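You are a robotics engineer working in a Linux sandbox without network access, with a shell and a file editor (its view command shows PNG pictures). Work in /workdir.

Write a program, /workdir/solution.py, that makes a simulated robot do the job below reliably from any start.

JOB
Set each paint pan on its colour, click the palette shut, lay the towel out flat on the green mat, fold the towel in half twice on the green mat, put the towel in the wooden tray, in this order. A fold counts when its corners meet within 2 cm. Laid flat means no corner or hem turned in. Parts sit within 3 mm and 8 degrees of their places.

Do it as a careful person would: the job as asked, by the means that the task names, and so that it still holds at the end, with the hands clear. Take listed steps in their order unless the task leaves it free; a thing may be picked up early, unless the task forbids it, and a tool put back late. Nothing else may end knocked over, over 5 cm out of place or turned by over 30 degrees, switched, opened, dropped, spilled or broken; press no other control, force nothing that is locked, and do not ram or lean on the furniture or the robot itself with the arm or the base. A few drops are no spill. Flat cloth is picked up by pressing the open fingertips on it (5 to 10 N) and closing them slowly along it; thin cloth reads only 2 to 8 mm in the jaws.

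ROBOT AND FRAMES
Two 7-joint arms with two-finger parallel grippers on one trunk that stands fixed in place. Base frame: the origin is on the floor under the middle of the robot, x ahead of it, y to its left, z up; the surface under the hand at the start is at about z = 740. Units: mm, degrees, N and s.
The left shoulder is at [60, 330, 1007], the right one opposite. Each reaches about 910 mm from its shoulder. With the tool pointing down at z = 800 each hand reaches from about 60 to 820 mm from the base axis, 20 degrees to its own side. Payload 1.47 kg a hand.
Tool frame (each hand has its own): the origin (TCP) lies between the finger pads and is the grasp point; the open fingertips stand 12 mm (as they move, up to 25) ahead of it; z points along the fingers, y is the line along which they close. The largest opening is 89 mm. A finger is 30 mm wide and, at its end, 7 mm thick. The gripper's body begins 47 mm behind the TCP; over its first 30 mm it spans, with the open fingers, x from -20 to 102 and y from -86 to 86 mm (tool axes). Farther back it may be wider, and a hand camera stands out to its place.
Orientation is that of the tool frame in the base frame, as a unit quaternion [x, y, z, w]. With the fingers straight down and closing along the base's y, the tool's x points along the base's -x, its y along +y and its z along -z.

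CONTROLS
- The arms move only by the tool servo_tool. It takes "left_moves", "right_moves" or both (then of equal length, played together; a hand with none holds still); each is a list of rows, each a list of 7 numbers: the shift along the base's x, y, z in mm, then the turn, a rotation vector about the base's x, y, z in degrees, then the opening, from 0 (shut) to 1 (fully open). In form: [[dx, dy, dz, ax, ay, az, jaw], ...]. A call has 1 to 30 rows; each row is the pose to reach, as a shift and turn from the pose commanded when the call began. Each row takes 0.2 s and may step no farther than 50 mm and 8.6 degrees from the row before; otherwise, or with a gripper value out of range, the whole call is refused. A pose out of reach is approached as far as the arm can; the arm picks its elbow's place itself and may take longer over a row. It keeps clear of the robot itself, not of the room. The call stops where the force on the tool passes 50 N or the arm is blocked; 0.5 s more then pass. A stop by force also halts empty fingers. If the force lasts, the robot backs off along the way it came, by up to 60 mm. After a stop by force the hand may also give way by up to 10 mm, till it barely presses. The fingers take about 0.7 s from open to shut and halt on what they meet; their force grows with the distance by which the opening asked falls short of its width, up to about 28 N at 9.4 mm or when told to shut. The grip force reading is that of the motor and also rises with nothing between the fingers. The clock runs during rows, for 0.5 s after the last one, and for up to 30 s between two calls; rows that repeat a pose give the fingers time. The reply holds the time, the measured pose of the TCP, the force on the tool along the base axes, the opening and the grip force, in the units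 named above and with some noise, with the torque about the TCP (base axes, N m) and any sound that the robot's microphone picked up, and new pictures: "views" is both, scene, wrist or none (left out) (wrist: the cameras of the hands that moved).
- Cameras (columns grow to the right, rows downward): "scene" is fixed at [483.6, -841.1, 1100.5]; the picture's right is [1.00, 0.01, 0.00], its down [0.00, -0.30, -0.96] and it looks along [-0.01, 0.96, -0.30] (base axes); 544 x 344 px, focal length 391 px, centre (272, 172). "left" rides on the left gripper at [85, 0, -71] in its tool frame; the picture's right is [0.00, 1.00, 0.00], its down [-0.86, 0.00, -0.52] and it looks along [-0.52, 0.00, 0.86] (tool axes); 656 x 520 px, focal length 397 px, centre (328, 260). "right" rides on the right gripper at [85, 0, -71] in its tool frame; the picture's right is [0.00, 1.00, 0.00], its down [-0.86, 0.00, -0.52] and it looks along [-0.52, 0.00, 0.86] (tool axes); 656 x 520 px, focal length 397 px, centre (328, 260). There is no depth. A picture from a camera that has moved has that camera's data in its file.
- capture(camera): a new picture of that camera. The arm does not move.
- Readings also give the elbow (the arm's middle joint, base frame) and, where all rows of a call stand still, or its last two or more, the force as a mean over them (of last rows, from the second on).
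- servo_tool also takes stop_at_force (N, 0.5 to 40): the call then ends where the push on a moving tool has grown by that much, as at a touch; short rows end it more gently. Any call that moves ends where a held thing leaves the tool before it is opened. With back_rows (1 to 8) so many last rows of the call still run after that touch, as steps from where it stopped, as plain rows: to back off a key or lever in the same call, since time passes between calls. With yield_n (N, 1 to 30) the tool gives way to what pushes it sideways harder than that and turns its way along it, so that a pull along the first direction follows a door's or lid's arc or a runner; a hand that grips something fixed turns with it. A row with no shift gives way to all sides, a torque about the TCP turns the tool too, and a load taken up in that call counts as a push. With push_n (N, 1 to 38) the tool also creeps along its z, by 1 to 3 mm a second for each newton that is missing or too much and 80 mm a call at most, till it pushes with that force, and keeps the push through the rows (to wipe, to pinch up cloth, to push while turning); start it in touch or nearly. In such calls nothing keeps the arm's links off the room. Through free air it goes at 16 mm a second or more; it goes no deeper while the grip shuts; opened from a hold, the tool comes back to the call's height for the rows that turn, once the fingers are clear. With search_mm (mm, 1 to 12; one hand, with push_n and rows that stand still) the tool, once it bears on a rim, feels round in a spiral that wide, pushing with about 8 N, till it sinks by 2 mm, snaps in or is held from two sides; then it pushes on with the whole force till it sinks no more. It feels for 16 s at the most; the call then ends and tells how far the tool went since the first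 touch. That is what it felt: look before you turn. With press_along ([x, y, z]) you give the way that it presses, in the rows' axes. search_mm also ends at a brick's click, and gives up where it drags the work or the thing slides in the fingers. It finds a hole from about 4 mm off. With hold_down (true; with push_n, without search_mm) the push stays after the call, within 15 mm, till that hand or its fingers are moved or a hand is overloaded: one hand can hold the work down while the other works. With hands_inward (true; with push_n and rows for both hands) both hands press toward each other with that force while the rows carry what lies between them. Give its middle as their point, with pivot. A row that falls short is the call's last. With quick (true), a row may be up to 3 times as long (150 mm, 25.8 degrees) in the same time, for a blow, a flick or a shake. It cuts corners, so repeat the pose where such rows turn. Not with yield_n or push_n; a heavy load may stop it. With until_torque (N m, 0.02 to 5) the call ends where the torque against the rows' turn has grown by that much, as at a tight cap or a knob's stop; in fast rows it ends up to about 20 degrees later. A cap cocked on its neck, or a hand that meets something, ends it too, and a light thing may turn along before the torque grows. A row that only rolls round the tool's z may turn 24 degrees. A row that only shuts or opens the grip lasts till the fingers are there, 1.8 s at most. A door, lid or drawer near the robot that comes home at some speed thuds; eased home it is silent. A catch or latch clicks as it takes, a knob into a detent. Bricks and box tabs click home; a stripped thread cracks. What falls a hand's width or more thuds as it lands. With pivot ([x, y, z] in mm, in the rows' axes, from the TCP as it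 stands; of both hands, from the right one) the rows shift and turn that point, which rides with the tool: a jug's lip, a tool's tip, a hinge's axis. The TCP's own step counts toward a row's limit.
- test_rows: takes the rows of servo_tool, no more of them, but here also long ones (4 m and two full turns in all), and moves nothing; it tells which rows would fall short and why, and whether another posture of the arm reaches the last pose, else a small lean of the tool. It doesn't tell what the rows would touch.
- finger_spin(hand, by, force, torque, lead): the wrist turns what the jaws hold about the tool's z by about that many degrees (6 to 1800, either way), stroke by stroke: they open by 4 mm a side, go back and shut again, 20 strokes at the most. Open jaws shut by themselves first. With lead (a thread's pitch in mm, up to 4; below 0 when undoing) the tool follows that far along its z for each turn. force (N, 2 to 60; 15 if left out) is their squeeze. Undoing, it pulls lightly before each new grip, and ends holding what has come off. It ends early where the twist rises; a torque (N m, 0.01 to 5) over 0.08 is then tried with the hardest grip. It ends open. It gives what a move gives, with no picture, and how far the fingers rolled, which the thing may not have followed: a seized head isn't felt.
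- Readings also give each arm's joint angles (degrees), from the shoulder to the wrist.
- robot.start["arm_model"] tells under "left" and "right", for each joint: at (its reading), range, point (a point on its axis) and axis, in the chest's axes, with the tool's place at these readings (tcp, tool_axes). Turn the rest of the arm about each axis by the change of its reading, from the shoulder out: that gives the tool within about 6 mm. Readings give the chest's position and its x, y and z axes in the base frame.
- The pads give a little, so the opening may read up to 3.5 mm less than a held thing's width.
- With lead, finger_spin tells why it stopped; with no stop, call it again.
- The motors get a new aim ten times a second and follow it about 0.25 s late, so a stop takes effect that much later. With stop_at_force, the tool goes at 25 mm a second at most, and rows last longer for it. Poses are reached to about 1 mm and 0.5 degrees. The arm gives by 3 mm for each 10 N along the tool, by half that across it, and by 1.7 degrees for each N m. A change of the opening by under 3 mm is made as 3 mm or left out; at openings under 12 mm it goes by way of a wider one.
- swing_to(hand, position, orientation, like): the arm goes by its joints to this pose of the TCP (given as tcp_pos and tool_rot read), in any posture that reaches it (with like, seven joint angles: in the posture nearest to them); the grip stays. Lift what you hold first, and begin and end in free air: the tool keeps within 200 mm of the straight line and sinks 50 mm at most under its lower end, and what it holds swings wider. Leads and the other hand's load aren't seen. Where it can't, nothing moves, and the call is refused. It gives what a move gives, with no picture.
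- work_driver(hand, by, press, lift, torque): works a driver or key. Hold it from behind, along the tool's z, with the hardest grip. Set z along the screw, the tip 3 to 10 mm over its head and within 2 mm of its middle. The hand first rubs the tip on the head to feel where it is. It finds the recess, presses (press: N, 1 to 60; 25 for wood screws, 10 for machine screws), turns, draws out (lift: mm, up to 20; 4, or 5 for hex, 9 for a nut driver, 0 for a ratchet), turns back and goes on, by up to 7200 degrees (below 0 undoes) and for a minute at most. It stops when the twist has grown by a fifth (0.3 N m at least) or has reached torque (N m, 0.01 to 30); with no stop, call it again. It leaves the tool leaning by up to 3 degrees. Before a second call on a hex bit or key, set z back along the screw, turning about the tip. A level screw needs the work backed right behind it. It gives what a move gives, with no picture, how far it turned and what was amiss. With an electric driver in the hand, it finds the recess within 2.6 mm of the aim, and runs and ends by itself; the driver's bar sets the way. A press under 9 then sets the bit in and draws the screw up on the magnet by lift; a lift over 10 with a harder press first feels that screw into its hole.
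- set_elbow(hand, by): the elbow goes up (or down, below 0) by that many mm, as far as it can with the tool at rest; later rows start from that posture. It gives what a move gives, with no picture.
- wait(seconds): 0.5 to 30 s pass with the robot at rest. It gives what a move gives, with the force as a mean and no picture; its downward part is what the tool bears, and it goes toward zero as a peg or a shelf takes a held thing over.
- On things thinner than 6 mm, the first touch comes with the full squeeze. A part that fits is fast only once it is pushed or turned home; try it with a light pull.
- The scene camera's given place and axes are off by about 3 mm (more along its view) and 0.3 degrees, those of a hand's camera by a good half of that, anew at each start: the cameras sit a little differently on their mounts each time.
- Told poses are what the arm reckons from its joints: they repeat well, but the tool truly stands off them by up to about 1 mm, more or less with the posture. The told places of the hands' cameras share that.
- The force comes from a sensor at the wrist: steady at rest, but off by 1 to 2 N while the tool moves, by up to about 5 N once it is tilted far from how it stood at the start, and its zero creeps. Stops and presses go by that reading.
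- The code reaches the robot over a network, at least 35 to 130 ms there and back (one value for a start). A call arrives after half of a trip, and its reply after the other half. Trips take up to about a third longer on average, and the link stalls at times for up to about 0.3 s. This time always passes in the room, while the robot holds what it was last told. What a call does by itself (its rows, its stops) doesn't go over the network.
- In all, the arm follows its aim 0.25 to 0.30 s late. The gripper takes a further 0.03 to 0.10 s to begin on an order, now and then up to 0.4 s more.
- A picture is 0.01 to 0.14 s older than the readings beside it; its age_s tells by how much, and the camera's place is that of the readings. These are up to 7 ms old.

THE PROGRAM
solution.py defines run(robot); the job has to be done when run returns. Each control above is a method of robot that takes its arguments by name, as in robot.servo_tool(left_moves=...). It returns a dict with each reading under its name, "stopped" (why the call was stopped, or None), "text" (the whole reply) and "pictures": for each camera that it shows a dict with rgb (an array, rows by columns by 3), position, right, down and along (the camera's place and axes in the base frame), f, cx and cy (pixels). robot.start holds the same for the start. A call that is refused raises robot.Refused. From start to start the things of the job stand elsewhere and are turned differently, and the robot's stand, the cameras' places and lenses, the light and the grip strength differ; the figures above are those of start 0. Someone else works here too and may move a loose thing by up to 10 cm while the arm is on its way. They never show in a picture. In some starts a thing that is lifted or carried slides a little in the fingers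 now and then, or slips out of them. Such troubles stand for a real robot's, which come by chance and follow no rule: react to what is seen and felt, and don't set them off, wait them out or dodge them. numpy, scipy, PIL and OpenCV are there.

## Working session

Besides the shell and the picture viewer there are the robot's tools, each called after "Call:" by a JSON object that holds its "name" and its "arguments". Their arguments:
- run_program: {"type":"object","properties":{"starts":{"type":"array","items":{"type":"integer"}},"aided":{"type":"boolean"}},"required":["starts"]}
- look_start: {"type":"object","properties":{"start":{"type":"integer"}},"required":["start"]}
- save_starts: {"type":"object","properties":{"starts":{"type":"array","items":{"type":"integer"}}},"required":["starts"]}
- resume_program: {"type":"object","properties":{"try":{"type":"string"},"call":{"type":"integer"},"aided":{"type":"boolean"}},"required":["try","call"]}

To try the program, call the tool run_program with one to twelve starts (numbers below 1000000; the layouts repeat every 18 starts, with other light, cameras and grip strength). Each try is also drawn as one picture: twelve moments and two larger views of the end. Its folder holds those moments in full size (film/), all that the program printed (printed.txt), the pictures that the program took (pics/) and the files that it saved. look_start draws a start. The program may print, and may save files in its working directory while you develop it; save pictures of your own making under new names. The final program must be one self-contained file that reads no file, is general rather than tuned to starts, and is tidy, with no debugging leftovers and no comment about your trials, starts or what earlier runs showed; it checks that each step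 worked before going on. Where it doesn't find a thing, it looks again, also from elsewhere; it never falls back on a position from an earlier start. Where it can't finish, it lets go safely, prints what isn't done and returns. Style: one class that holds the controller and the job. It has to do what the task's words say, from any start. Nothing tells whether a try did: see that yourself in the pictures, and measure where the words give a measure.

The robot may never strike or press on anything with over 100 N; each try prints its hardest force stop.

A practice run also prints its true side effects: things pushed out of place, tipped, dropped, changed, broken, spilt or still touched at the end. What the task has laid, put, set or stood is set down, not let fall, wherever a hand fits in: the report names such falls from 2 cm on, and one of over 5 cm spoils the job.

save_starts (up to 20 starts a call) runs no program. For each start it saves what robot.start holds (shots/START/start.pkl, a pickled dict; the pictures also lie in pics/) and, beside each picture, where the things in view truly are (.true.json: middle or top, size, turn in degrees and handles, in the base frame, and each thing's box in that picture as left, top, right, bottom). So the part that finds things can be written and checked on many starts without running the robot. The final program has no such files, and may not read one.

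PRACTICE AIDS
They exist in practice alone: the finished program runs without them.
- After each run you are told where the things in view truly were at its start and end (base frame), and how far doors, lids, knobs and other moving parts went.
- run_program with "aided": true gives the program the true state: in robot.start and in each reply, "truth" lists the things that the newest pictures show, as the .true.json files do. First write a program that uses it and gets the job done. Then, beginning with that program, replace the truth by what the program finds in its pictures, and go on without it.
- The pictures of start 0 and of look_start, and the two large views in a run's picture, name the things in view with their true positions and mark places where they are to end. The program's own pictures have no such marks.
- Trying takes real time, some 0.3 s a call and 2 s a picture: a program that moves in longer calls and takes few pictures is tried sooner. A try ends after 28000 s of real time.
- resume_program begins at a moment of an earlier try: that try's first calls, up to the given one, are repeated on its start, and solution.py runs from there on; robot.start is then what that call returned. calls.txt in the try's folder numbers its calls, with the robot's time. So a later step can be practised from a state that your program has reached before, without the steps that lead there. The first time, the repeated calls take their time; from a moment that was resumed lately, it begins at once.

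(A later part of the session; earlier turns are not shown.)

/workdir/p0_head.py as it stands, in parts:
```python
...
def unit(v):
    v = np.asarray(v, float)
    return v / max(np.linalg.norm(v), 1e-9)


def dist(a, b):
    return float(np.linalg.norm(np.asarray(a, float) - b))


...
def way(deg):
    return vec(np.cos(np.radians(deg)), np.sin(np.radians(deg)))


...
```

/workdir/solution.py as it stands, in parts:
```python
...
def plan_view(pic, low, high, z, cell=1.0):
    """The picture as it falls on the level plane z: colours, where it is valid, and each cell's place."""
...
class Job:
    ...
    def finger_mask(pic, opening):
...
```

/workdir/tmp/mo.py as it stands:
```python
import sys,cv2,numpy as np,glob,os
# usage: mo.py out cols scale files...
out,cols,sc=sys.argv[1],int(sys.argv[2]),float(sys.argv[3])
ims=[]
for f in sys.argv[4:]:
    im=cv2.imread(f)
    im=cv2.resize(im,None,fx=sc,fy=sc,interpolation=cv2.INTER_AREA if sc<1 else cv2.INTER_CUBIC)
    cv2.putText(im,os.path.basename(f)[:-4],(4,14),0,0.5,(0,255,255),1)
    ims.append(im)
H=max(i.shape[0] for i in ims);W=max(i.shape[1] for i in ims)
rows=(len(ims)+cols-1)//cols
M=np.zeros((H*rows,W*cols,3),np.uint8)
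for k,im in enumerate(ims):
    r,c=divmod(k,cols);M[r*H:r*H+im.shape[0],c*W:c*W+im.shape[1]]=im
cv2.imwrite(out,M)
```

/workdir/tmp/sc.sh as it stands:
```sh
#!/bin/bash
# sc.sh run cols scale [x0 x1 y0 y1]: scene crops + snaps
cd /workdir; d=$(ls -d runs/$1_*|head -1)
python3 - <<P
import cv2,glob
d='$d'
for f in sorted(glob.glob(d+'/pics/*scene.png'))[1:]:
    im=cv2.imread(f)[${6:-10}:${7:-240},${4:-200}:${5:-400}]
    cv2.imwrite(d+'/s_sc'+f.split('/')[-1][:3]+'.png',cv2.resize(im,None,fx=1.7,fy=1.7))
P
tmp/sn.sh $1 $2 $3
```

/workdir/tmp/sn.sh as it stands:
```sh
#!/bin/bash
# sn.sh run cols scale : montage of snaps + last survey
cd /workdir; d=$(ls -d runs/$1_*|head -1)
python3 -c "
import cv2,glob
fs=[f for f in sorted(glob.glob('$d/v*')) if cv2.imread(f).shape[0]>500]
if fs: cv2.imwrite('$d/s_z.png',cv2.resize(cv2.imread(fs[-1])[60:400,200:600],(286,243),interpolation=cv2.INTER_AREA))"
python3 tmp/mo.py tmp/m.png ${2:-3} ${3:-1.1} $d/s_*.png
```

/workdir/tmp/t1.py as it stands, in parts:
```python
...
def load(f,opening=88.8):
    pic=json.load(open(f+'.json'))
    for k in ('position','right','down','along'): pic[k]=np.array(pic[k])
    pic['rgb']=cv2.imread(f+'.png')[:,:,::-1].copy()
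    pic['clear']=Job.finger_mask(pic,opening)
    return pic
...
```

Call:
{"name": "resume_program", "arguments": {"try": "046_start0", "call": 54, "aided": true}}

```text
start 0: the program ran to its end; ended at 184 s after 16 calls; force stops 0; side effects: none; picture: runs/047_start0/film.png
truly, at the start (base frame, mm): pocket palette middle [465.0, -110.0, 745.0], turned -90.0 degrees; paint pan middle [521.0, -86.0, 747.0], turned -2.0 degrees; paint pan middle [461.0, -230.0, 747.0], turned 122.0 degrees; paint pan middle [640.0, -126.0, 747.0], turned -105.0 degrees; paint pan middle [531.0, -196.0, 747.0], turned -78.0 degrees; paint pan middle [614.0, -45.0, 747.0], turned 100.0 degrees; paint pan middle [585.0, -139.0, 747.0], turned -96.0 degrees; paint pan middle [679.0, -187.0, 747.0], turned -143.0 degrees; palette lid middle [585.0, -259.0, 750.0], turned -178.0 degrees; towel middle [754.0, -119.0, 758.0], its own corners [[761.0, -69.0, 754.0], [821.0, -216.0, 741.0], [757.0, -147.0, 772.0], [662.0, -9.0, 741.0]], 26% lying open; green mat top [490.0, 305.0, 742.0], turned 90.0 degrees; cloth tray top [318.0, -150.0, 745.0], turned -90.0 degrees; wooden tray middle [318.0, -150.0, 752.0], turned -90.0 degrees
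truly, at the end (base frame, mm): pocket palette middle [465.0, -110.0, 745.0], turned -90.0 degrees; paint pan middle [521.0, -86.0, 747.0], turned -2.0 degrees; paint pan middle [461.0, -230.0, 747.0], turned 122.0 degrees; paint pan middle [640.0, -126.0, 747.0], turned -105.0 degrees; paint pan middle [531.0, -196.0, 747.0], turned -78.0 degrees; paint pan middle [614.0, -45.0, 747.0], turned 100.0 degrees; paint pan middle [585.0, -139.0, 747.0], turned -96.0 degrees; paint pan middle [679.0, -187.0, 747.0], turned -143.0 degrees; palette lid middle [585.0, -259.0, 750.0], turned -178.0 degrees; towel middle [317.0, -140.0, 749.0], its own corners [[250.0, -47.0, 746.0], [248.0, -50.0, 753.0], [249.0, -48.0, 752.0], [246.0, -53.0, 747.0]], 26% lying open; green mat top [490.0, 305.0, 742.0], turned 90.0 degrees; cloth tray top [318.0, -150.0, 745.0], turned -90.0 degrees; wooden tray middle [318.0, -150.0, 752.0], turned -90.0 degrees; fabric stamp middle [242.0, 665.0, 766.0], turned -76.0 degrees; folded t-shirt middle [510.0, 762.0, 771.0], turned -89.0 degrees; folded t-shirt middle [518.0, 767.0, 750.0], turned -91.0 degrees
6.]), array([282.,  65.,   3.])]
[61 servo t=157.9 +3.6 real 11] l 578.6 367.2 886.2 -44.6 0.2 -0.1 12.8 F[-0.1,-0.1,-0.1] g0 q[-3,14,-1,-49]
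[62 servo t=160.1 +2.2 real 4] l 398.3 320.5 1109.9 0.2 28.8 0.2 88.4 F[-0.6,-0.7,-0.6] g0 q[-5,-50,5,-2] r 419 -225.4 1004.8 -45 0.1 0.1 16.4 F[0.0,0.1,0.2] g0 q[30,-20,-12,65]
    TOWEL [[547, 418, 743], [551, 422, 756], [554, 423, 756], [538, 418, 745]] 0.26 768.0
   GAPS3 [9, 3, 14, 20, 16, 17]
packet 45.0 206.47518010647195 155.56349186104046 492.8534264870236 -158.0383655951933
[63 servo t=165.0 +4.9 real 5] l 445.9 440.4 1022 0.3 3 -0.1 88.4 F[-0.2,-0.1,0.2] g0 q[-9,-17,-5,-14] r 459.2 198.4 860.7 119.2 2.2 2 40.8 F[0.0,0.4,0.1] g0 q[47,41,8,-62]
[64 servo t=167.3 +2.3 real 8] l 449.8 450.6 1013 0.3 0.5 -0.1 88.4 F[0.0,-0.3,-0.0] g0 q[-10,-13,-6,-15] r 462.9 239.9 768.8 135 2.7 2.6 44 F[-0.5,0.4,2.9] g0 q[48,57,10,-74]
    TOWEL [[547, 418, 743], [551, 422, 756], [554, 423, 756], [538, 418, 745]] 0.26 768.0
[65 servo t=169.6 +2.3 real 16] r 478.1 254.8 770.4 134.9 2.6 2.3 6.4 F[-1.4,-0.5,3.7] g7 q[49,64,10,-75]
    TOWEL [[546, 421, 743], [552, 425, 756], [555, 426, 756], [538, 421, 745]] 0.25 776.0
   GAPS3 [8, 3, 15, 21, 17, 18]
[[476.0, 253.0, 786.0, 135.0, 7.0, 7.0, 0.0], [423.0, 212.0, 805.0, 132.0, 16.0, 15.0, 0.0], [374.0, 170.0, 822.0, 132.0, 25.0, 23.0, 0.0], [333.0, 127.0, 821.0, 133.0, 29.0, 27.0, 0.0], [302.0, 79.0, 821.0, 138.0, 27.0, 30.0, 0.0], [284.0, 26.0, 821.0, 145.0, 23.0, 33.0, 0.0], [281.0, -33.0, 821.0, 156.0, 16.0, 36.0, 0.0], [294.0, -94.0, 821.0, 168.0, 8.0, 39.0, 0.0], [318.0, -156.0, 821.0, 180.0, 0.0, 40.0, 0.0]]
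[66 servo t=173.8 +4.2 real 30] r 317.1 -155.3 821.3 179.6 0 40.2 5.6 F[-0.2,0.2,0.1] g4 q[60,37,-68,-80]
    TOWEL [[252, 29, 743], [249, 30, 749], [252, 34, 748], [246, 23, 744]] 0.24 812.0
   GAPS3 [9, 5, 7, 13, 7, 9]
[67 servo t=175.7 +1.9 real 14] r 318.1 -242.4 776.3 179.9 0.2 35 5.6 F[0.2,0.0,0.3] g4 q[41,45,-62,-94]
    TOWEL [[250, -47, 746], [248, -50, 753], [249, -48, 752], [246, -53, 747]] 0.26 768.0
   GAPS3 [7, 2, 8, 8, 6, 7]
[68 servo t=177.7 +2.0 real 8] r 317.5 -287.1 866.8 179.9 0.3 35 15.6 F[0.4,-0.2,-0.2] g0 q[47,33,-81,-81]
[69 servo t=182.8 +5.1 real 5] r 296.4 -161.2 967.9 14.8 25.1 3 83.2 F[0.0,0.1,0.4] g0 q[124,73,-132,132]
[70 servo t=183.8 +1.0 real 2] r 295.2 -149.5 977.1 -0.2 27.5 -0.1 88.8 F[-0.1,0.0,0.3] g0 q[122,80,-133,149]
    TOWEL [[250, -47, 746], [248, -50, 753], [249, -48, 752], [246, -53, 747]] 0.26 769.0
   GAPS3 [7, 2, 8, 8, 6, 7]
```

```bash
cd /workdir && rm runs/047_start0/s_[ac].png; tmp/sc.sh 047 4 0.75 160 380 80 260;  grep -v "TOWEL" runs/047_start0/printed.txt | cut -c1-220 | head -24
```

```text
[55 servo t=138.6 +5.4 real 25] l 325.2 113.9 853.8 0.5 41.3 41.2 50 F[-1.6,-0.9,-0.4] g0 q[-27,-49,98,69] r 451.6 137.9 857.7 36.7 -43.6 21 2.4 F[-0.2,0.0,0.0] g28 q[26,55,14,-6]
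[56 servo t=139.8 +1.2 real 7] l 330.8 119.9 833.4 0.4 41.3 41.1 50 F[-1.2,-1.0,-0.9] g0 q[-30,-49,101,71]
   GAPS3 [7, 2, 393, 389, 395, 387]
hem [373. 161. 796.] [array([355.,  74., 110.]), array([-10., 129., -21.]), array([-13., 129., -20.]), array([349.,  77., 112.])]
[57 servo t=142.7 +2.9 real 11] l 369.9 159.5 799 0.4 41.3 41.1 2.8 F[-1.7,-1.0,-0.4] g28 q[-41,-53,107,71]
in left [array([  58., -164.,  326.]), array([-52.,   2.,  -7.]), array([-54.,  -3., -11.]), array([  54., -165.,  320.])]
[58 servo t=145.9 +3.2 real 15] r 460 19.9 955.2 -0.1 -0.1 0.1 16.4 F[0.0,0.2,-0.1] g0 q[41,12,0,41]
in left [array([  60., -163.,  325.]), array([-52.,   2.,  -7.]), array([-54.,  -3., -11.]), array([  55., -163.,  319.])]
[59 servo t=150.4 +4.5 real 23] l 424.2 244.1 945.2 -44.7 4 3.4 2.8 F[-0.1,-0.1,-0.3] g28 q[0,-20,15,-31]
   GAPS3 [9, 19, 284, 268, 275, 277]
in left [array([ -36., -192.,  191.]), array([-51.,  10.,  -8.]), array([-53.,  -8., -12.]), array([ -41., -184.,  190.])]
B [array([288.,  58.,   4.]), array([ 69.,  73., 185.]), array([ 87.,  75., 191.]), array([280.,  63.,   5.])]
aim 273.7911316106927 10.457629791449833
[60 servo t=154.3 +3.9 real 23] l 582 386 777.1 -44.6 -29.2 -29.8 2.8 F[0.8,0.2,-0.3] g28 q[-17,55,3,-63]
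   GAPS3 [9, 5, 14, 18, 16, 14]
in left [array([-48., -20.,   1.]), array([-50., -10.,  -9.]), array([-48., -13., -13.]), array([-55., -14.,   3.])]
B [array([288.,  59.,   1.]), array([288.,  61.,  15.]), array([293.,  59.,  16.]), array([282.,  65.,   3.])]
[61 servo t=157.9 +3.6 real 11] l 578.6 367.2 886.2 -44.6 0.2 -0.1 12.8 F[-0.1,-0.1,-0.1] g0 q[-3,14,-1,-49]
[62 servo t=160.1 +2.2 real 4] l 398.3 320.5 1109.9 0.2 28.8 0.2 88.4 F[-0.6,-0.7,-0.6] g0 q[-5,-50,5,-2] r 419 -225.4 1004.8 -45 0.1 0.1 16.4 F[0.0,0.1,0.2] g0 q[30,-20,-12,65]
   GAPS3 [9, 3, 14, 20, 16, 17]
packet 45.0 206.47518010647195 155.56349186104046 492.8534264870236 -158.0383655951933
[63 servo t=165.0 +4.9 real 5] l 445.9 440.4 1022 0.3 3 -0.1 88.4 F[-0.2,-0.1,0.2] g0 q[-9,-17,-5,-14] r 459.2 198.4 860.7 119.2 2.2 2 40.8 F[0.0,0.4,0.1] g0 q[47,41,8,-62]
[64 servo t=167.3 +2.3 real 8] l 449.8 450.6 1013 0.3 0.5 -0.1 88.4 F[0.0,-0.3,-0.0] g0 q[-10,-13,-6,-15] r 462.9 239.9 768.8 135 2.7 2.6 44 F[-0.5,0.4,2.9] g0 q[48,57,10,-74]
[65 servo t=169.6 +2.3 real 16] r 478.1 254.8 770.4 134.9 2.6 2.3 6.4 F[-1.4,-0.5,3.7] g7 q[49,64,10,-75]
```

View /workdir/tmp/m.png

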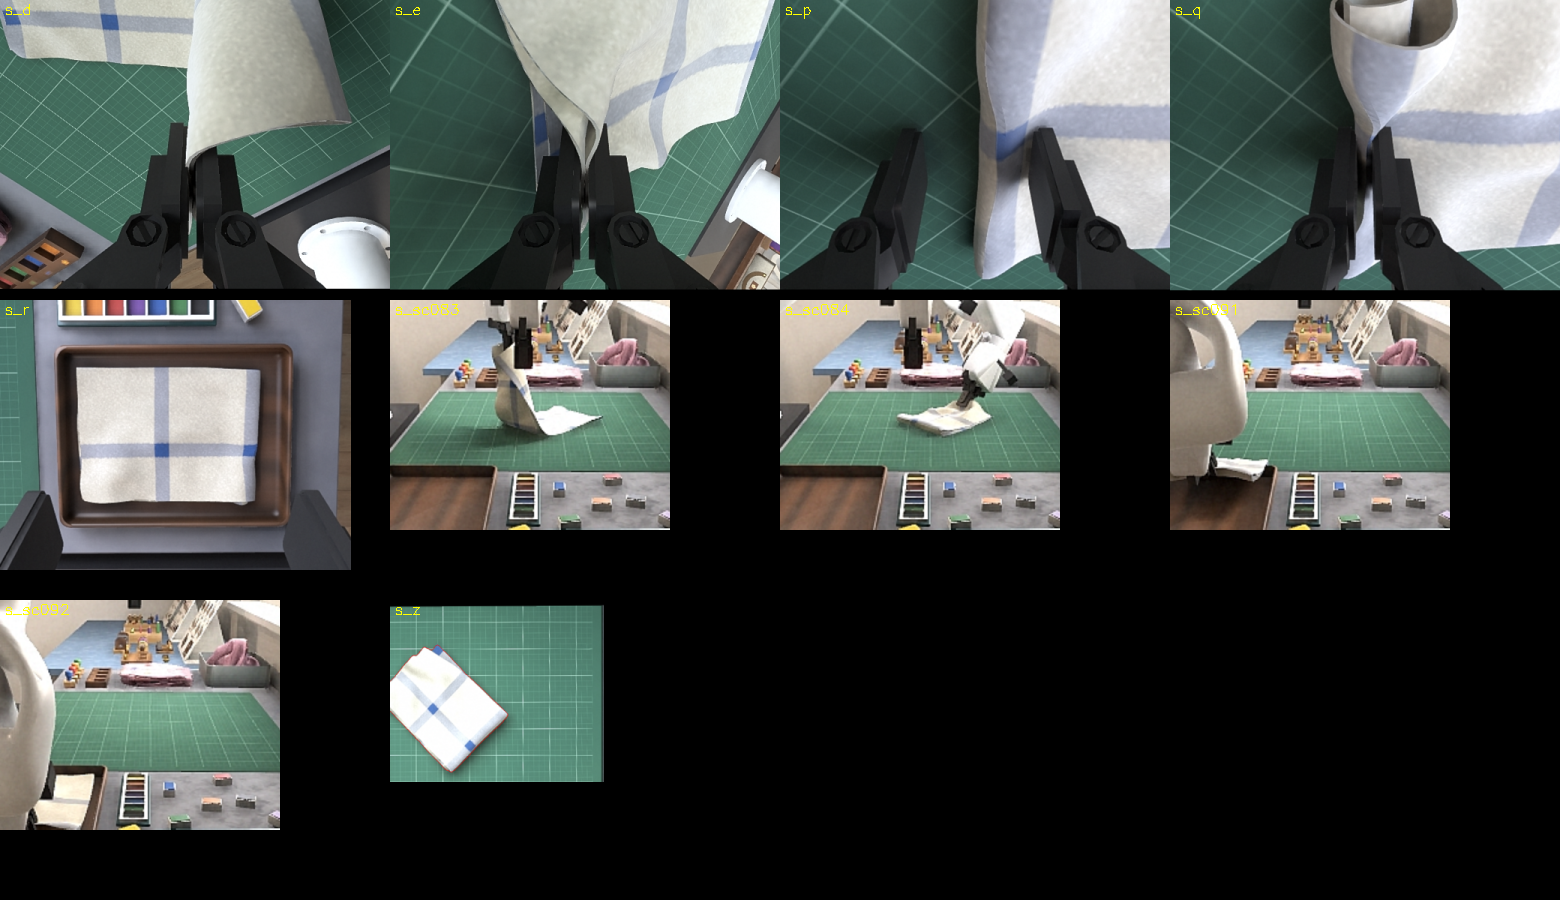

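```bash
cd /workdir && cp body.py tmp/body047.py; ls tmp/; sed -n '/^def run/,$p' runs/026_start0/solution.py; sed -n '/^def run/,$p' runs/025_start0/solution.py; cut -c1-260 runs/025_start0/printed.txt | grep -v "^    TOWEL" | head -70
```

```text
a.png
b.png
body027.py
body030.py
body032.py
body034.py
body037.py
body039.py
body040.py
body042.py
body043.py
body045.py
body047.py
head_fold.py
m.png
m2.png
m_l0.png
m_l1.png
m_r0.png
m_r1.png
m_s0.png
m_s1.png
mo.py
mont.py
sc.sh
show.sh
sn.sh
t1.py
tri.py
def run(robot):
    j = Job(robot)
    known_mat(j, 490, 305); j.ncall = 39
    j.facing = {'left': 90, 'right': -90}
    y = 80.0; span = 294.0
    right = vec(330, y)
    path = [(330, 290, 0), (215, 215, 0), (55, 70, 0), (-25, 45, 0), (-25, 30, 0), (8, 7, 12)]
    P = [j.abreast(right + (s, w), span - 2 * w, h, 45) for s, h, w in path]
    j.carry({h: [p[h] for p in P] for h in HANDS}, step=[48, 36, 36, 30, 20, 14])
    unpinch(j, HANDS)
    cloth, bare, xy = j.survey((440, y + 150))
    q, st = j.outline(cloth, xy); print(q.round(), st)
    a = unit(q[1] + q[2] - q[0] - q[3]); u = unit(q[2] - q[1])
    R, L = q[1] - 20 * a + 24 * u, q[2] - 20 * a - 24 * u
    j.slide({'right': (R, R + (115, -2)), 'left': (L, L + (115, 2))})
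    cloth, bare, xy = j.survey((510, y + 150))
    q, st = j.outline(cloth, xy); print(q.round(), st)
def run(robot):
    j = Job(robot)
    T = truth(robot.start)
    H = np.array([t for t in robot.start['truth'] if t['name'] == 'towel'][0]['centre'])[:2]
    j.move({'right': j.pose('right', (450, -300), 950, 30, 36)})
    j.find_mat()
    p = H + (-45, 20)
    j.move({'left': j.pose('left', (400, 520), 1050), 'right': j.flush('right', p, 850, 20, 60)})
    j.pinch({'right': (p, 20)}, span=60, z=746)
    j.carry({'right': [j.pose('right', p, 900), j.pose('right', p + (-70, 70), 1100)]})
    y = j.spread('right')
    cloth, bare, xy = j.survey((440, y + 160))
    q, st = j.outline(cloth, xy); print(q, st)
    a = unit(q[1] + q[2] - q[0] - q[3]); u = unit(q[2] - q[1])
    R, L = q[1] - 20 * a + 24 * u, q[2] - 20 * a - 24 * u
    j.slide({'right': (R, R + (115, -2)), 'left': (L, L + (115, 2))})
    cloth, bare, xy = j.survey((510, y + 160))
    q, st = j.outline(cloth, xy); print(q, st)
[1 servo t=4.4 +4.4 real 9] r 450 -299.8 974.4 29.9 -0.2 -0.1 35.6 F[-0.1, 0.0, 0.4] g0.1
[2 servo t=9.3 +4.9 real 8] l 421.8 265.7 1150.2 -15.5 31.3 0.2 88.8 F[-0.7, -0.6, -0.8] g0.0
[3 servo t=10.4 +1.1 real 3] l 419.8 279.3 1163.5 0.1 34.3 -0.1 88.8 F[-0.9, 0.1, -0.7] g0.0
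[4 servo t=12.8 +2.4 real 3] l 400 519.9 1062.6 -0.2 0.1 -0.2 88.8 F[0.1, -0.3, -0.2] g0.0 r 709.3 -99.4 870.9 19.9 -0.1 -0 60.4 F[0.2, -0.1, 0.7] g0.0
[5 servo t=15.0 +2.2 real 7] r 708.6 -99.2 766.8 20 0.1 0.1 60.4 F[0.1, 0.3, 1.1] g0.1
[6 servo t=17.6 +2.6 real 13] r 709.7 -99.3 769.6 19.9 0.2 0.2 4 F[-0.9, -0.4, 3.4] g27.4
[7 servo t=20.0 +2.4 real 19] r 635 -30.3 1121.4 20 8.8 4.5 4 F[1.0, 0.1, -1.4] g28.3
[8 servo t=22.9 +2.9 real 29] l 370.7 498.5 1060.3 0.4 38 -46.4 88.8 F[-0.4, 0.2, -1.7] g0.1 r 422.2 245.8 1271.8 20 19.1 30.6 4 F[-0.1, 0.0, 0.3] g28.0
length 300.0
[9 servo t=26.6 +3.7 real 22] r 429.6 -21.9 895.4 20.1 0 0 4 F[-0.1, 0.0, -0.2] g28.1
tip [408. 164.] [430. -22. 872.] (array([ 0.10336605, -0.99464338]), np.float64(142.09353319244417))
[10 servo t=30.1 +3.5 real 29] l 411.3 135.4 854.8 6 0.2 -0.1 45.6 F[0.1, -0.1, 0.2] g0.1
corner left [408. 164.] [ 0.1  -0.99] [(array([358., 147.]), array([ 0.94219165, -0.33507445]), np.float64(79.73308971252642))]
[11 servo t=33.7 +3.6 real 25] l 400.3 132.4 767.1 70.2 -0.2 0.3 46 F[-0.7, 0.5, 5.6] g0.3
[12 servo t=36.0 +2.3 real 11] l 401.7 132 769 70.5 0.2 0.1 7.6 F[0.4, 0.2, 7.1] g19.9
[13 servo t=36.8 +0.8 real 6] l 398.8 132.6 805 70.5 0 0.2 3.2 F[0.3, 0.2, -0.1] g7.4
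[14 servo t=39.1 +2.3 real 28] l 430.3 38.1 1165.7 70.5 0 0 3.2 F[0.4, -2.3, -1.9] g7.0 r 429.7 -151.2 1037.4 20.1 0.1 0.1 4 F[0.1, 2.2, 1.5] g27.7
[15 servo t=40.6 +1.5 real 12] r 429.6 -151.9 1035.5 19.9 -0 0.2 88.4 F[0.0, 0.4, 0.5] g0.1
[16 servo t=44.2 +3.6 real 13] l 428.4 39.3 1276.4 70.4 3.9 -2.9 3.2 F[-0.1, 0.2, -0.3] g7.1 r 370.5 -202.9 1060.5 0.1 37.3 47.1 88.4 F[0.2, 0.1, 0.3] g0.1
length 448.3584957452649
[17 servo t=47.4 +3.2 real 11] l 429.4 317.9 1044.4 70.4 0.1 -0.1 3.2 F[-0.2, -0.2, -0.2] g7.1
tip [491.  99.] [ 430.          318.         1020.35849575] (array([0.07236183, 0.99737845]), np.float64(83.12839516515352))
[18 servo t=50.8 +3.4 real 10] r 493.4 128.9 855.8 -4.1 0.2 -0 45.6 F[0.0, 0.3, -0.1] g0.1
corner right [491.  99.] [0.07 1.  ] [(array([493.,  97.]), array([-0.14826377,  0.98894785]), np.float64(85.39193213357159))]
[19 servo t=53.1 +2.3 real 12] r 486.9 140.7 767.5 8.6 -0 0.2 45.6 F[-0.4, -0.3, 3.0] g1.0
[20 servo t=55.3 +2.2 real 17] r 487.3 141.9 769.8 8.6 -0 0.3 2.8 F[-1.1, -0.2, 6.1] g12.5
[21 servo t=56.2 +0.9 real 8] r 485.3 139 803.3 8.6 -0.2 -0.1 2.4 F[-0.4, -0.5, -1.0] g12.6
[22 servo t=59.8 +3.6 real 15] l 290.1 382.6 1041.2 0.1 0 0 3.2 F[-0.1, -0.0, -0.2] g6.5 r 289.1 84 1041 -0.2 -0 -0.1 2.4 F[-0.1, -0.1, 0.2] g12.6
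stretch 300 -0.05
[23 servo t=61.1 +1.3 real 5] l 290 398.8 1041.1 0.2 0 0 3.2 F[0.0, 0.1, -0.0] g6.6 r 289.2 83.8 1041 -0.2 -0 -0.1 2.4 F[0.2, -0.2, 0.1] g12.5
stretch 316 -0.135
[24 servo t=62.3 +1.2 real 5] l 289.7 414.5 1041.7 0.1 0 0 3.2 F[-0.0, 0.2, -0.2] g7.1 r 289.2 83.8 1041 -0.2 -0 -0.1 2.4 F[0.1, -0.2, 0.1] g12.6
stretch 332 -0.16
[25 servo t=63.6 +1.3 real 7] l 289.7 431.2 1041.6 0.2 0 -0.1 3.2 F[0.1, 0.1, 0.1] g6.8 r 289.2 83.9 1041 -0.2 -0 -0.1 2.4 F[0.1, -0.1, 0.1] g12.7
stretch 348 -0.095
[26 servo t=64.8 +1.2 real 8] l 290.6 446.7 1041.4 0.1 0 0 3.2 F[0.1, -0.2, -0.1] g7.2 r 289.2 83.8 1041 -0.2 -0 -0.1 2.4 F[0.2, 0.0, 0.3] g12.8
stretch 364 0.135
[27 servo t=66.1 +1.3 real 9] l 290.1 463 1041.3 0.1 0 -0.1 3.2 F[-0.1, -0.5, -0.2] g7.3 r 289.2 83.9 1041 -0.2 0 -0 2.4 F[0.1, 0.3, 0.3] g12.4
stretch 380 0.38
[28 servo t=67.3 +1.2 real 10] l 290.1 472.3 1041.1 0.1 0 -0.1 3.2 F[-0.1, -0.6, -0.0] g7.5 r 289.2 84 1041 -0.2 0 -0 2.4 F[0.1, 0.6, 0.3] g12.6
stretch 390 0.605
[29 servo t=70.8 +3.5 real 22] l 601.1 471 772.5 0.1 -0.1 -0.1 3.2 F[-0.4, -1.1, 3.4] g7.4 r 600.2 83.2 771.9 -0.2 -0.1 -0.1 2.4 F[-0.3, 1.0, 1.3] g12.2
[30 servo t=72.3 +1.5 real 7] l 600 470.2 841.6 0.1 0.1 -0.1 44 F[0.1, -0.1, -0.7] g0.0
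[31 servo t=75.3 +3.0 real 11] l 379.9 342.4 1109.1 -0.4 28.2 0 88.4 F[-0.6, -0.3, -0.6] g0.0
[(array([394., 339.]), array([ 0.98923073, -0.1463645 ]), np.float64(107.29165230301639))]
[32 servo t=78.5 +3.2 real 23] l 424.4 334.6 855.4 81.6 -0.2 -0.1 46 F[-0.2, 0.0, 0.2] g0.1
corner left [394. 339.] [ 0.99 -0.15] [(array([393., 338.]), array([ 0.99037876, -0.13838317]), np.float64(107.17847545459549))]
[33 servo t=80.6 +2.1 real 13] l 437.6 331.5 766.7 82.1 0 0 46.4 F[-0.2, 0.1, 3.3] g0.7
[34 servo t=82.8 +2.2 real 11] l 439.4 331.3 767.9 82.1 0.2 0.1 2.4 F[0.2, -0.1, 6.6] g11.8
[35 servo t=83.7 +0.9 real 5] l 437.3 330 804.7 82.1 0.2 -0 2.4 F[1.6, -2.3, -0.3] g11.9
[36 servo t=86.0 +2.3 real 10] l 540 352.8 924.5 82.1 -0.1 0.1 2 F[0.2, -0.2, -0.1] g11.7 r 599.7 83.2 923.5 -0.2 -0.1 -0.1 2.4 F[0.2, 0.0, -0.2] g12.6
[37 servo t=88.4 +2.4 real 11] l 649.9 352.9 1075.6 45 0 -0.1 2 F[-0.0, -0.0, 0.2] g11.2 r 643.5 79 1074.1 -44.7 14.7 10.3 2.8 F[0.0, -0.1, 0.4] g12.2
stretch 270 -0.035
[38 servo t=89.7 +1.3 real 4] l 649.7 368.7 1075.7 45 0.2 -0.2 2 F[0.1, -0.2, -0.0] g10.9 r 643.4 79 1074 -44.7 14.7 10.3 2.8 F[0.1, -0.0, 0.0] g12.1
stretch 286 0.060000000000000005
[39 servo t=90.9 +1.2 real 4] l 649.8 382.8 1076.3 44.9 0.3 -0.4 2.4 F[0.1, -3.2, -0.1] g11.4 r 642.4 82.1 1074.2 -44.8 14.7 10.5 2.8 F[-0.1, 3.2, 0.0] g12.4
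stretch 302 3.23
[40 servo t=95.4 +4.5 real 18] l 305.6 376.3 770.5 45 0.1 -0.2 2 F[0.2, -1.1, 0.9] g11.8 r 304.4 83.5 770.6 -45 -0.1 -0.1 2.8 F[-0.6, 1.2, 0.3] g12.6
[41 servo t=96.8 +1.4 real 5] l 305.9 377 840.7 45 0.2 0.3 44 F[0.2, 0.0, 0.0] g0.1 r 305 83.6 840.9 -44.9 -0.1 0 44 F[-0.6, 0.2, 0.0] g0.1
[42 servo t=99.9 +3.1 real 5] l 340 242.6 1109.1 -0.2 28.1 -0.1 88.8 F[-0.5, -0.2, -0.6] g0.0 r 420.3 -220.7 1003.4 -45 -0.1 -0.1 44 F[0.0, 0.1, 0.2] g0.0
[[279.31039429  33.07554626]
 [559.61169434  41.46739578]
 [554.66436768 433.95477295]
 [253.49827576 417.67562866]] 56.56504071587021
[43 servo t=104.2 +4.3 real 7] l 536 409.1 767.6 91 0.1 -0.1 0 F[-0.9, -0.0, 3.8] g20.4 r 539.6 65.7 767.8 -91 0.7 0.6 0 F[-0.6, -0.4, 3.1] g22.6
[44 servo t=108.1 +3.9 real 10] l 651 410.9 810.5 91 0.1 -0.1 0 F[0.1, -0.1, -0.1] g20.4 r 654.8 62.8 811.2 -91 0.7 0.6 0 F[-0.1, -0.1, 0.0] g22.8
[45 servo t=112.2 +4.1 real 5] l 409.6 243.2 1109 0 28.2 0 88.4 F[-0.7, -0.3, -0.5] g0.0 r 420.1 -221.9 1004.6 -45.1 0 0.1 0 F[-0.2, 0.4, -0.1] g22.5
[[378.22921753  28.74914551]
 [670.70941162  41.46561432]
 [664.20507812 433.97116089]
```

```bash
cd /workdir && ls runs/002_start0/pics | grep png | tr '\n' ' '; python3 - <<'E'
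import json
t=json.load(open('/workdir/shots/0/pics/000_right.true.json'))
for x in (t if isinstance(t,list) else t.get('things',t)):
    print(json.dumps(x)[:420])
E
```

```text
000_left.png 000_right.png 000_scene.png 002_right.png 003_right.png 004_right.png 005_right.png 007_right.png 008_right.png 009_right.png 011_right.png 012_right.png 012_scene.png 014_right.png 015_right.png 015_scene.png 016_right.png 016_scene.png 017_right.png 017_scene.png 018_right.png 018_scene.png 020_right.png 020_scene.png 021_right.png 021_scene.png {"name": "pocket palette", "centre": [465.0, -110.0, 745.0], "size": [176.0, 50.0, 11.0], "yaw": -90.0, "tilt": 0, "foot_top_z": [740.0, 751.0], "box": [380, 93, 600, 155]}
{"name": "paint pan", "centre": [521.0, -86.0, 747.0], "size": [19.0, 30.0, 15.0], "yaw": -2.0, "tilt": 0, "foot_top_z": [740.0, 755.0], "box": [480, 177, 522, 203]}
{"name": "paint pan", "centre": [461.0, -230.0, 747.0], "size": [19.0, 30.0, 15.0], "yaw": 122.0, "tilt": 0, "foot_top_z": [740.0, 755.0], "box": [325, 98, 363, 144]}
{"name": "paint pan", "centre": [640.0, -126.0, 747.0], "size": [19.0, 30.0, 15.0], "yaw": -105.0, "tilt": 0, "foot_top_z": [740.0, 755.0], "box": [424, 279, 453, 311]}
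{"name": "paint pan", "centre": [531.0, -196.0, 747.0], "size": [19.0, 30.0, 15.0], "yaw": -78.0, "tilt": 0, "foot_top_z": [740.0, 755.0], "box": [366, 181, 392, 219]}
{"name": "paint pan", "centre": [614.0, -45.0, 747.0], "size": [19.0, 30.0, 15.0], "yaw": 100.0, "tilt": 0, "foot_top_z": [740.0, 755.0], "box": [508, 259, 534, 291]}
{"name": "paint pan", "centre": [585.0, -139.0, 747.0], "size": [19.0, 30.0, 15.0], "yaw": -96.0, "tilt": 0, "foot_top_z": [740.0, 755.0], "box": [419, 234, 447, 267]}
{"name": "paint pan", "centre": [679.0, -187.0, 747.0], "size": [19.0, 30.0, 15.0], "yaw": -143.0, "tilt": 0, "foot_top_z": [740.0, 755.0], "box": [363, 309, 395, 338]}
{"name": "palette lid", "centre": [585.0, -259.0, 750.0], "size": [176.0, 50.0, 20.0], "yaw": -178.0, "tilt": 0, "foot_top_z": [740.0, 759.0], "box": [277, 160, 339, 327]}
{"name": "towel", "centre": [754.0, -119.0, 758.0], "corners": [[638.0, -95.0, 744.0], [807.0, -238.0, 750.0], [844.0, -93.0, 749.0], [659.0, -1.0, 753.0]], "top_z": 798.0, "own_corners": [[761.0, -69.0, 754.0], [821.0, -216.0, 741.0], [757.0, -147.0, 772.0], [662.0, -9.0, 741.0]], "lies_open": 0.26, "box": [332, 291, 557, 432]}
{"name": "green mat", "top": [490.0, 305.0, 742.0], "size": [600.0, 600.0], "yaw": 90.0}
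{"name": "cloth tray", "top": [318.0, -150.0, 745.0], "size": [240.0, 185.0], "yaw": -90.0}
{"name": "wooden tray", "centre": [318.0, -150.0, 752.0], "size": [250.0, 195.0, 25.0], "yaw": -90.0, "tilt": 0, "foot_top_z": [740.0, 765.0], "box": [281, 0, 646, 62]}
```

```bash
cd /workdir && d=runs/002_start0/pics; python3 tmp/mo.py tmp/m.png 3 0.8 $d/002_right.png $d/003_right.png $d/004_right.png $d/005_right.png $d/007_right.png $d/008_right.png
```

```text
(no output)
```

View /workdir/tmp/m.png

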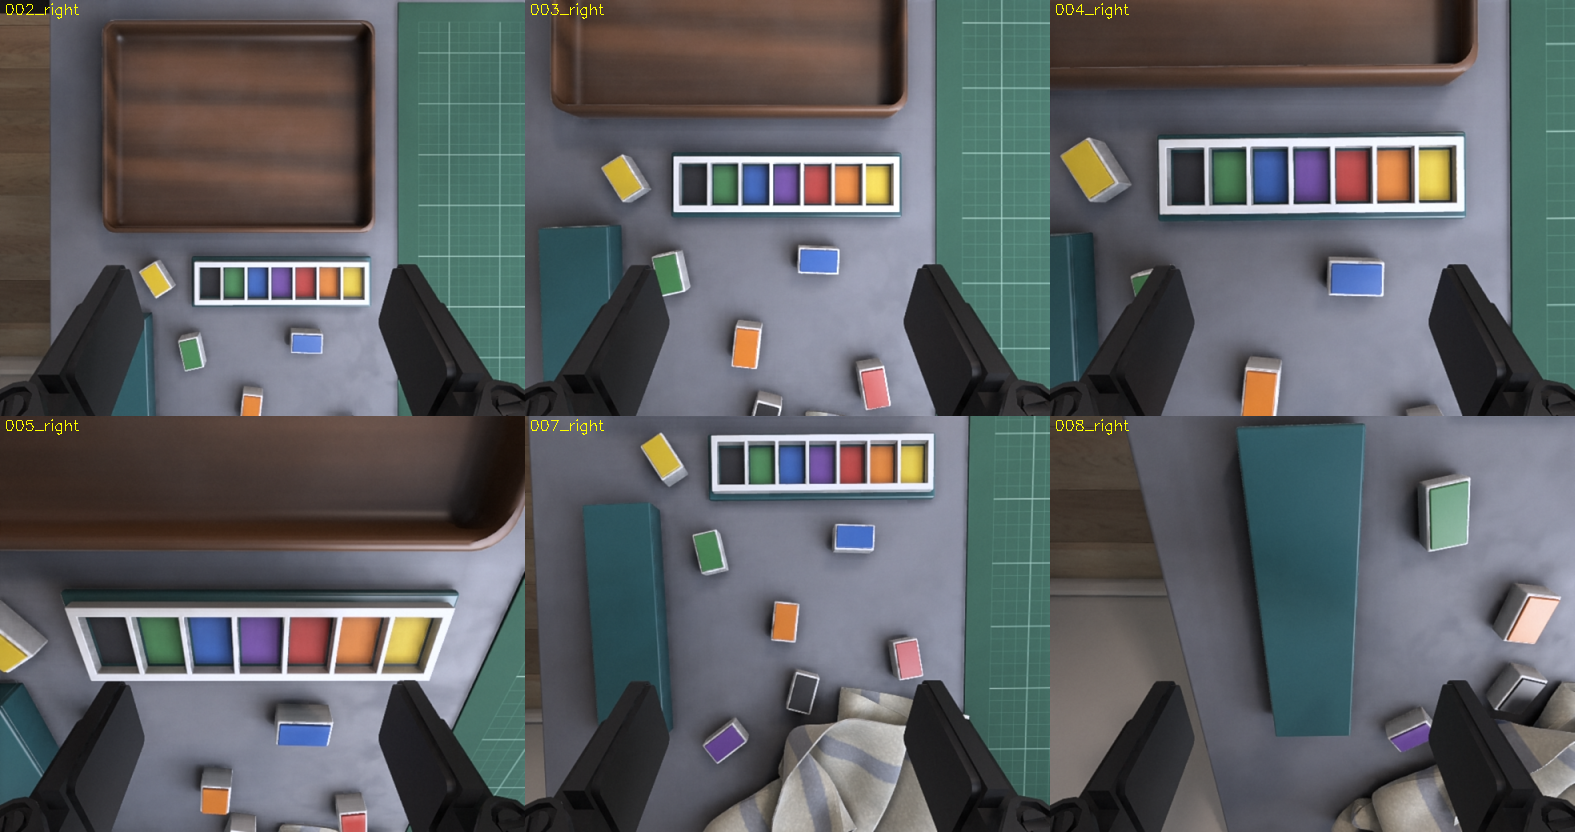

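```bash
cd /workdir && cat > tmp/lib.py <<'E'
import json,cv2,sys,numpy as np
sys.path.insert(0,'/workdir')
from solution import *
def load(f,opening=88.8):
    d=json.load(open(f.replace('.png','.json')))
    pic={k:(np.array(v,float) if isinstance(v,list) else v) for k,v in d.items()}
    pic['rgb']=cv2.imread(f)[:,:,::-1].copy()
    pic['clear']=Job.finger_mask(pic,opening) if 'scene' not in f else np.ones(pic['rgb'].shape[:2],bool)
    return pic
E
python3 - <<'E'
import sys; sys.path.insert(0,'tmp')
from lib import *
ims=[]
for n in ('004','005'):
    pic=load(f'runs/002_start0/pics/{n}_right.png'); print({k:v for k,v in pic.items() if k not in('rgb','clear')})
    rgb,seen,xy=plan_view(pic,(430,-210),(540,-10),751,0.15)
    ims.append(rgb[:,:,::-1].astype(np.uint8))
    if n=='004':
        g=rgb.min(2)
        row=g[int(35/0.15)-30:int(35/0.15)+30].mean(0); th=(row.max()+60)/2+20
        e=np.nonzero(np.diff((row>th).astype(int)))[0]; print('y edges',(-210+0.15*(e+.5)).round(1))
        col=g[:,int(100/.15)-20:int(100/.15)+20].mean(1)
        e=np.nonzero(np.diff((col>th).astype(int)))[0]; print('x edges',(430+0.15*(e+.5)).round(1))
cv2.imwrite('tmp/m.png',np.vstack([ims[0],ims[1][:480]]))
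E
```

```text
{'position': array([ 482.3, -108.9,  925.3]), 'right': array([ 0.0073,  1.    , -0.0016]), 'down': array([ 1.    , -0.0073,  0.0046]), 'along': array([ 0.0046, -0.0015, -1.    ]), 'f': 397.0, 'cx': 328.0, 'cy': 260.0, 'age_s': 0.025}
y edges [-192.8 -188.9 -168.1 -166.  -145.  -142.9 -122.  -119.5  -98.9  -96.7
  -76.   -73.6  -52.9  -50.6  -29.9  -25.9]
x edges [444.9 449.4 481.1 485.7]
{'position': array([ 380.9, -109.2,  871.7]), 'right': array([-0.0049,  1.    ,  0.0012]), 'down': array([0.8567, 0.0037, 0.5158]), 'along': array([ 0.5158,  0.0035, -0.8567]), 'f': 397.0, 'cx': 328.0, 'cy': 260.0, 'age_s': 0.032}
```

View /workdir/tmp/m.png

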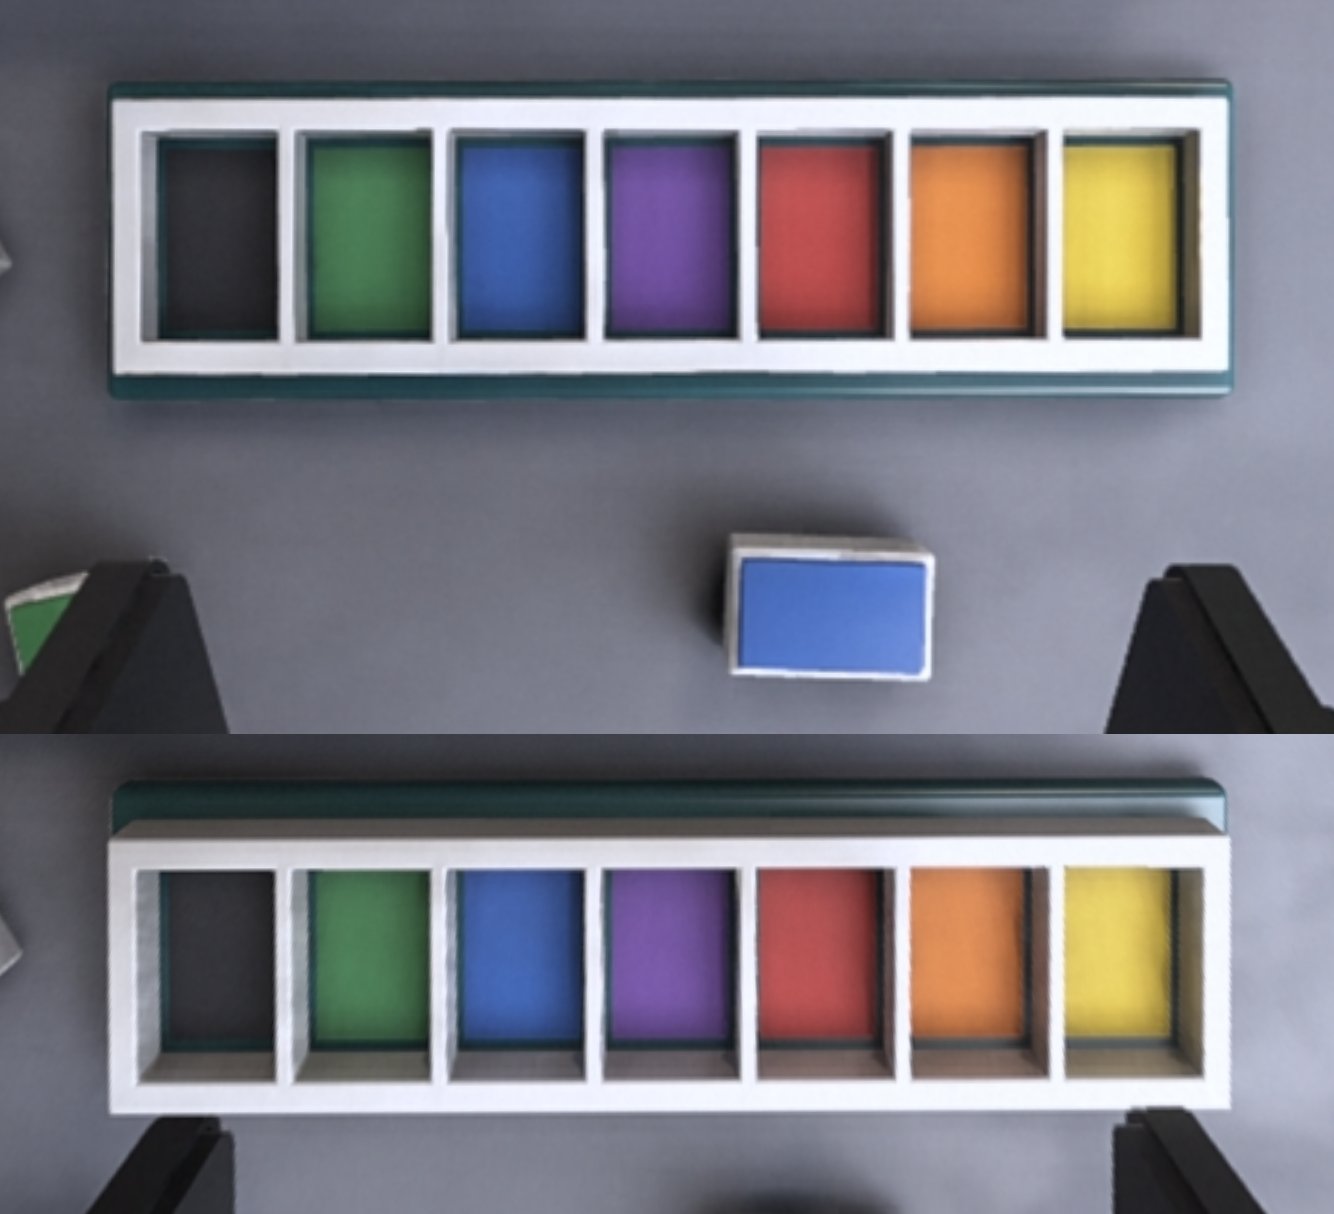

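```bash
cd /workdir && cat > tmp/tr.py <<'E'
import json,glob,numpy as np
def things(k):
    out=[]
    for f in sorted(glob.glob(f'/workdir/shots/{k}/pics/*.true.json')):
        t=json.load(open(f))
        for x in (t if isinstance(t,list) else t['things']):
            c=x.get('centre',x.get('top'))
            if not any(o['name']==x['name'] and o.get('centre',o.get('top'))==c for o in out): out.append(x)
    return out
E
python3 - <<'E'
import sys; sys.path.insert(0,'tmp')
from lib import *; from tr import *
def rect(c,yaw,a,b):
    u,n=way(yaw),way(yaw+90); return np.array([c+s*a/2*u+t*b/2*n for s,t in((-1,-1),(1,-1),(1,1),(-1,1))])
def gap(P,Q):
    best=-1e9
    for R in (P,Q):
        for i in range(4):
            d=unit(R[i]-R[i-1]); 
            best=max(best,(P@d).min()-(Q@d).max(),(Q@d).min()-(P@d).max())
    return best
for k in range(18):
    T=things(k); ob=[(t['name'],np.array(t['centre'][:2]),t['yaw'],t['size'],t['foot_top_z'],t['tilt']) for t in T if t['name'] in('paint pan','palette lid','pocket palette','wooden tray')]
    pans=[o for o in ob if o[0]=='paint pan']
    res=[]
    for o in pans:
        F=rect(o[1],o[2],30,38+14)
        g=min((gap(F,rect(q[1],q[2],*q[3][:2])),q[0][-3:]) for q in ob if q is not o)
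        res.append(g)
    lid=[o for o in ob if o[0]=='palette lid']; pal=[o for o in ob if o[0]=='pocket palette'][0]
    lg=min(gap(rect(lid[0][1],lid[0][2],30,58+16),rect(q[1],q[2],*q[3][:2])) for q in ob if q[0] in('pocket palette','wooden tray')) if lid else None
    tw=[t for t in T if t['name']=='towel'][0]
    print(k,len(pans),'gap',[(round(g),n) for g,n in sorted(res)[:2]],'reach',round(max(dist(o[1],(60,-330)) for o in pans)),'lid',lid and (lid[0][1].tolist(),lid[0][2],lid[0][4],lid[0][5],round(lg)),'pal',pal[1].tolist(),pal[2],pal[4],pal[5],'ztop',sorted({o[4][1] for o in pans}),'tilt',max(o[5] for o in pans),'tw',tw['centre'])
E
```

```text
0 7 gap [(6, 'tte'), (10, 'pan')] reach 635 lid ([585.0, -259.0], -178.0, [740.0, 759.0], 0, 79) pal [465.0, -110.0] -90.0 [740.0, 751.0] 0 ztop [755.0] tilt 0 tw [754.0, -119.0, 758.0]
1 7 gap [(14, 'tte'), (20, 'pan')] reach 671 lid ([591.0, -335.0], 2.0, [740.0, 759.0], 0, 94) pal [517.0, -116.0] -96.0 [740.0, 753.0] 1 ztop [755.0] tilt 0 tw [826.0, -130.0, 758.0]
2 7 gap [(10, 'pan'), (14, 'pan')] reach 648 lid ([653.0, -283.0], 6.0, [740.0, 759.0], 0, 144) pal [465.0, -110.0] -90.0 [740.0, 751.0] 0 ztop [755.0, 757.0] tilt 4 tw [775.0, -122.0, 758.0]
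3 7 gap [(11, 'tte'), (14, 'pan')] reach 571 lid ([539.0, -392.0], 7.0, [740.0, 759.0], 0, 62) pal [465.0, -210.0] -90.0 [740.0, 751.0] 0 ztop [755.0, 757.0] tilt 7 tw [754.0, -219.0, 758.0]
4 7 gap [(9, 'tte'), (9, 'tte')] reach 652 lid ([548.0, -273.0], -13.0, [740.0, 759.0], 0, 51) pal [471.0, -124.0] -91.0 [740.0, 751.0] 0 ztop [755.0, 757.0] tilt 4 tw [777.0, -121.0, 758.0]
5 7 gap [(7, 'tte'), (11, 'lid')] reach 622 lid ([608.0, -281.0], -7.0, [740.0, 759.0], 0, 112) pal [465.0, -110.0] -90.0 [740.0, 751.0] 0 ztop [755.0] tilt 0 tw [771.0, -118.0, 757.0]
6 7 gap [(10, 'tte'), (13, 'tte')] reach 658 lid ([576.0, -361.0], -6.0, [740.0, 759.0], 0, 30) pal [519.0, -202.0] -94.0 [740.0, 751.0] 0 ztop [755.0] tilt 0 tw [833.0, -211.0, 757.0]
7 7 gap [(14, 'tte'), (15, 'pan')] reach 572 lid ([587.0, -386.0], -174.0, [740.0, 759.0], 0, 79) pal [460.0, -229.0] -88.0 [740.0, 751.0] 0 ztop [755.0] tilt 0 tw [759.0, -215.0, 757.0]
8 7 gap [(6, 'tte'), (7, 'pan')] reach 646 lid ([568.0, -400.0], 0.0, [740.0, 759.0], 0, 63) pal [465.0, -260.0] -90.0 [740.0, 751.0] 0 ztop [755.0] tilt 0 tw [759.0, -222.0, 757.0]
9 7 gap [(7, 'lid'), (15, 'tte')] reach 642 lid ([535.0, -360.0], 0.0, [740.0, 759.0], 0, 30) pal [465.0, -210.0] -90.0 [740.0, 751.0] 0 ztop [755.0] tilt 0 tw [780.0, -256.0, 757.0]
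10 7 gap [(9, 'tte'), (15, 'pan')] reach 606 lid ([537.0, -348.0], -1.0, [740.0, 759.0], 0, 33) pal [465.0, -210.0] -90.0 [740.0, 751.0] 0 ztop [755.0, 757.0] tilt 4 tw [777.0, -199.0, 759.0]
11 7 gap [(6, 'tte'), (8, 'pan')] reach 568 lid ([604.0, -334.0], 9.0, [740.0, 759.0], 0, 93) pal [465.0, -210.0] -90.0 [740.0, 751.0] 0 ztop [755.0] tilt 0 tw [776.0, -204.0, 758.0]
12 7 gap [(5, 'pan'), (6, 'pan')] reach 587 lid ([647.0, -331.0], 13.0, [740.0, 759.0], 0, 121) pal [468.0, -165.0] -86.0 [740.0, 751.0] 0 ztop [755.0] tilt 0 tw [754.0, -169.0, 758.0]
13 7 gap [(3, 'tte'), (7, 'pan')] reach 613 lid ([535.0, -260.0], 0.0, [740.0, 759.0], 0, 30) pal [465.0, -110.0] -90.0 [740.0, 751.0] 0 ztop [755.0] tilt 0 tw [775.0, -71.0, 762.0]
14 7 gap [(6, 'pan'), (7, 'pan')] reach 642 lid ([676.0, -438.0], -176.0, [740.0, 759.0], 0, 115) pal [518.0, -255.0] -90.0 [740.0, 751.0] 0 ztop [755.0] tilt 0 tw [804.0, -269.0, 758.0]
15 7 gap [(6, 'tte'), (11, 'lid')] reach 650 lid ([535.0, -260.0], 0.0, [740.0, 759.0], 0, 39) pal [459.0, -96.0] -90.0 [740.0, 751.0] 0 ztop [755.0] tilt 0 tw [760.0, -79.0, 755.0]
16 7 gap [(11, 'pan'), (18, 'pan')] reach 665 lid ([537.0, -342.0], -2.0, [740.0, 759.0], 0, 35) pal [461.0, -192.0] -88.0 [740.0, 751.0] 0 ztop [755.0] tilt 0 tw [774.0, -226.0, 757.0]
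17 7 gap [(12, 'tte'), (16, 'lid')] reach 696 lid ([562.0, -146.0], 2.0, [740.0, 759.0], 0, 56) pal [465.0, -10.0] -90.0 [740.0, 751.0] 0 ztop [755.0] tilt 0 tw [758.0, 4.0, 759.0]
```

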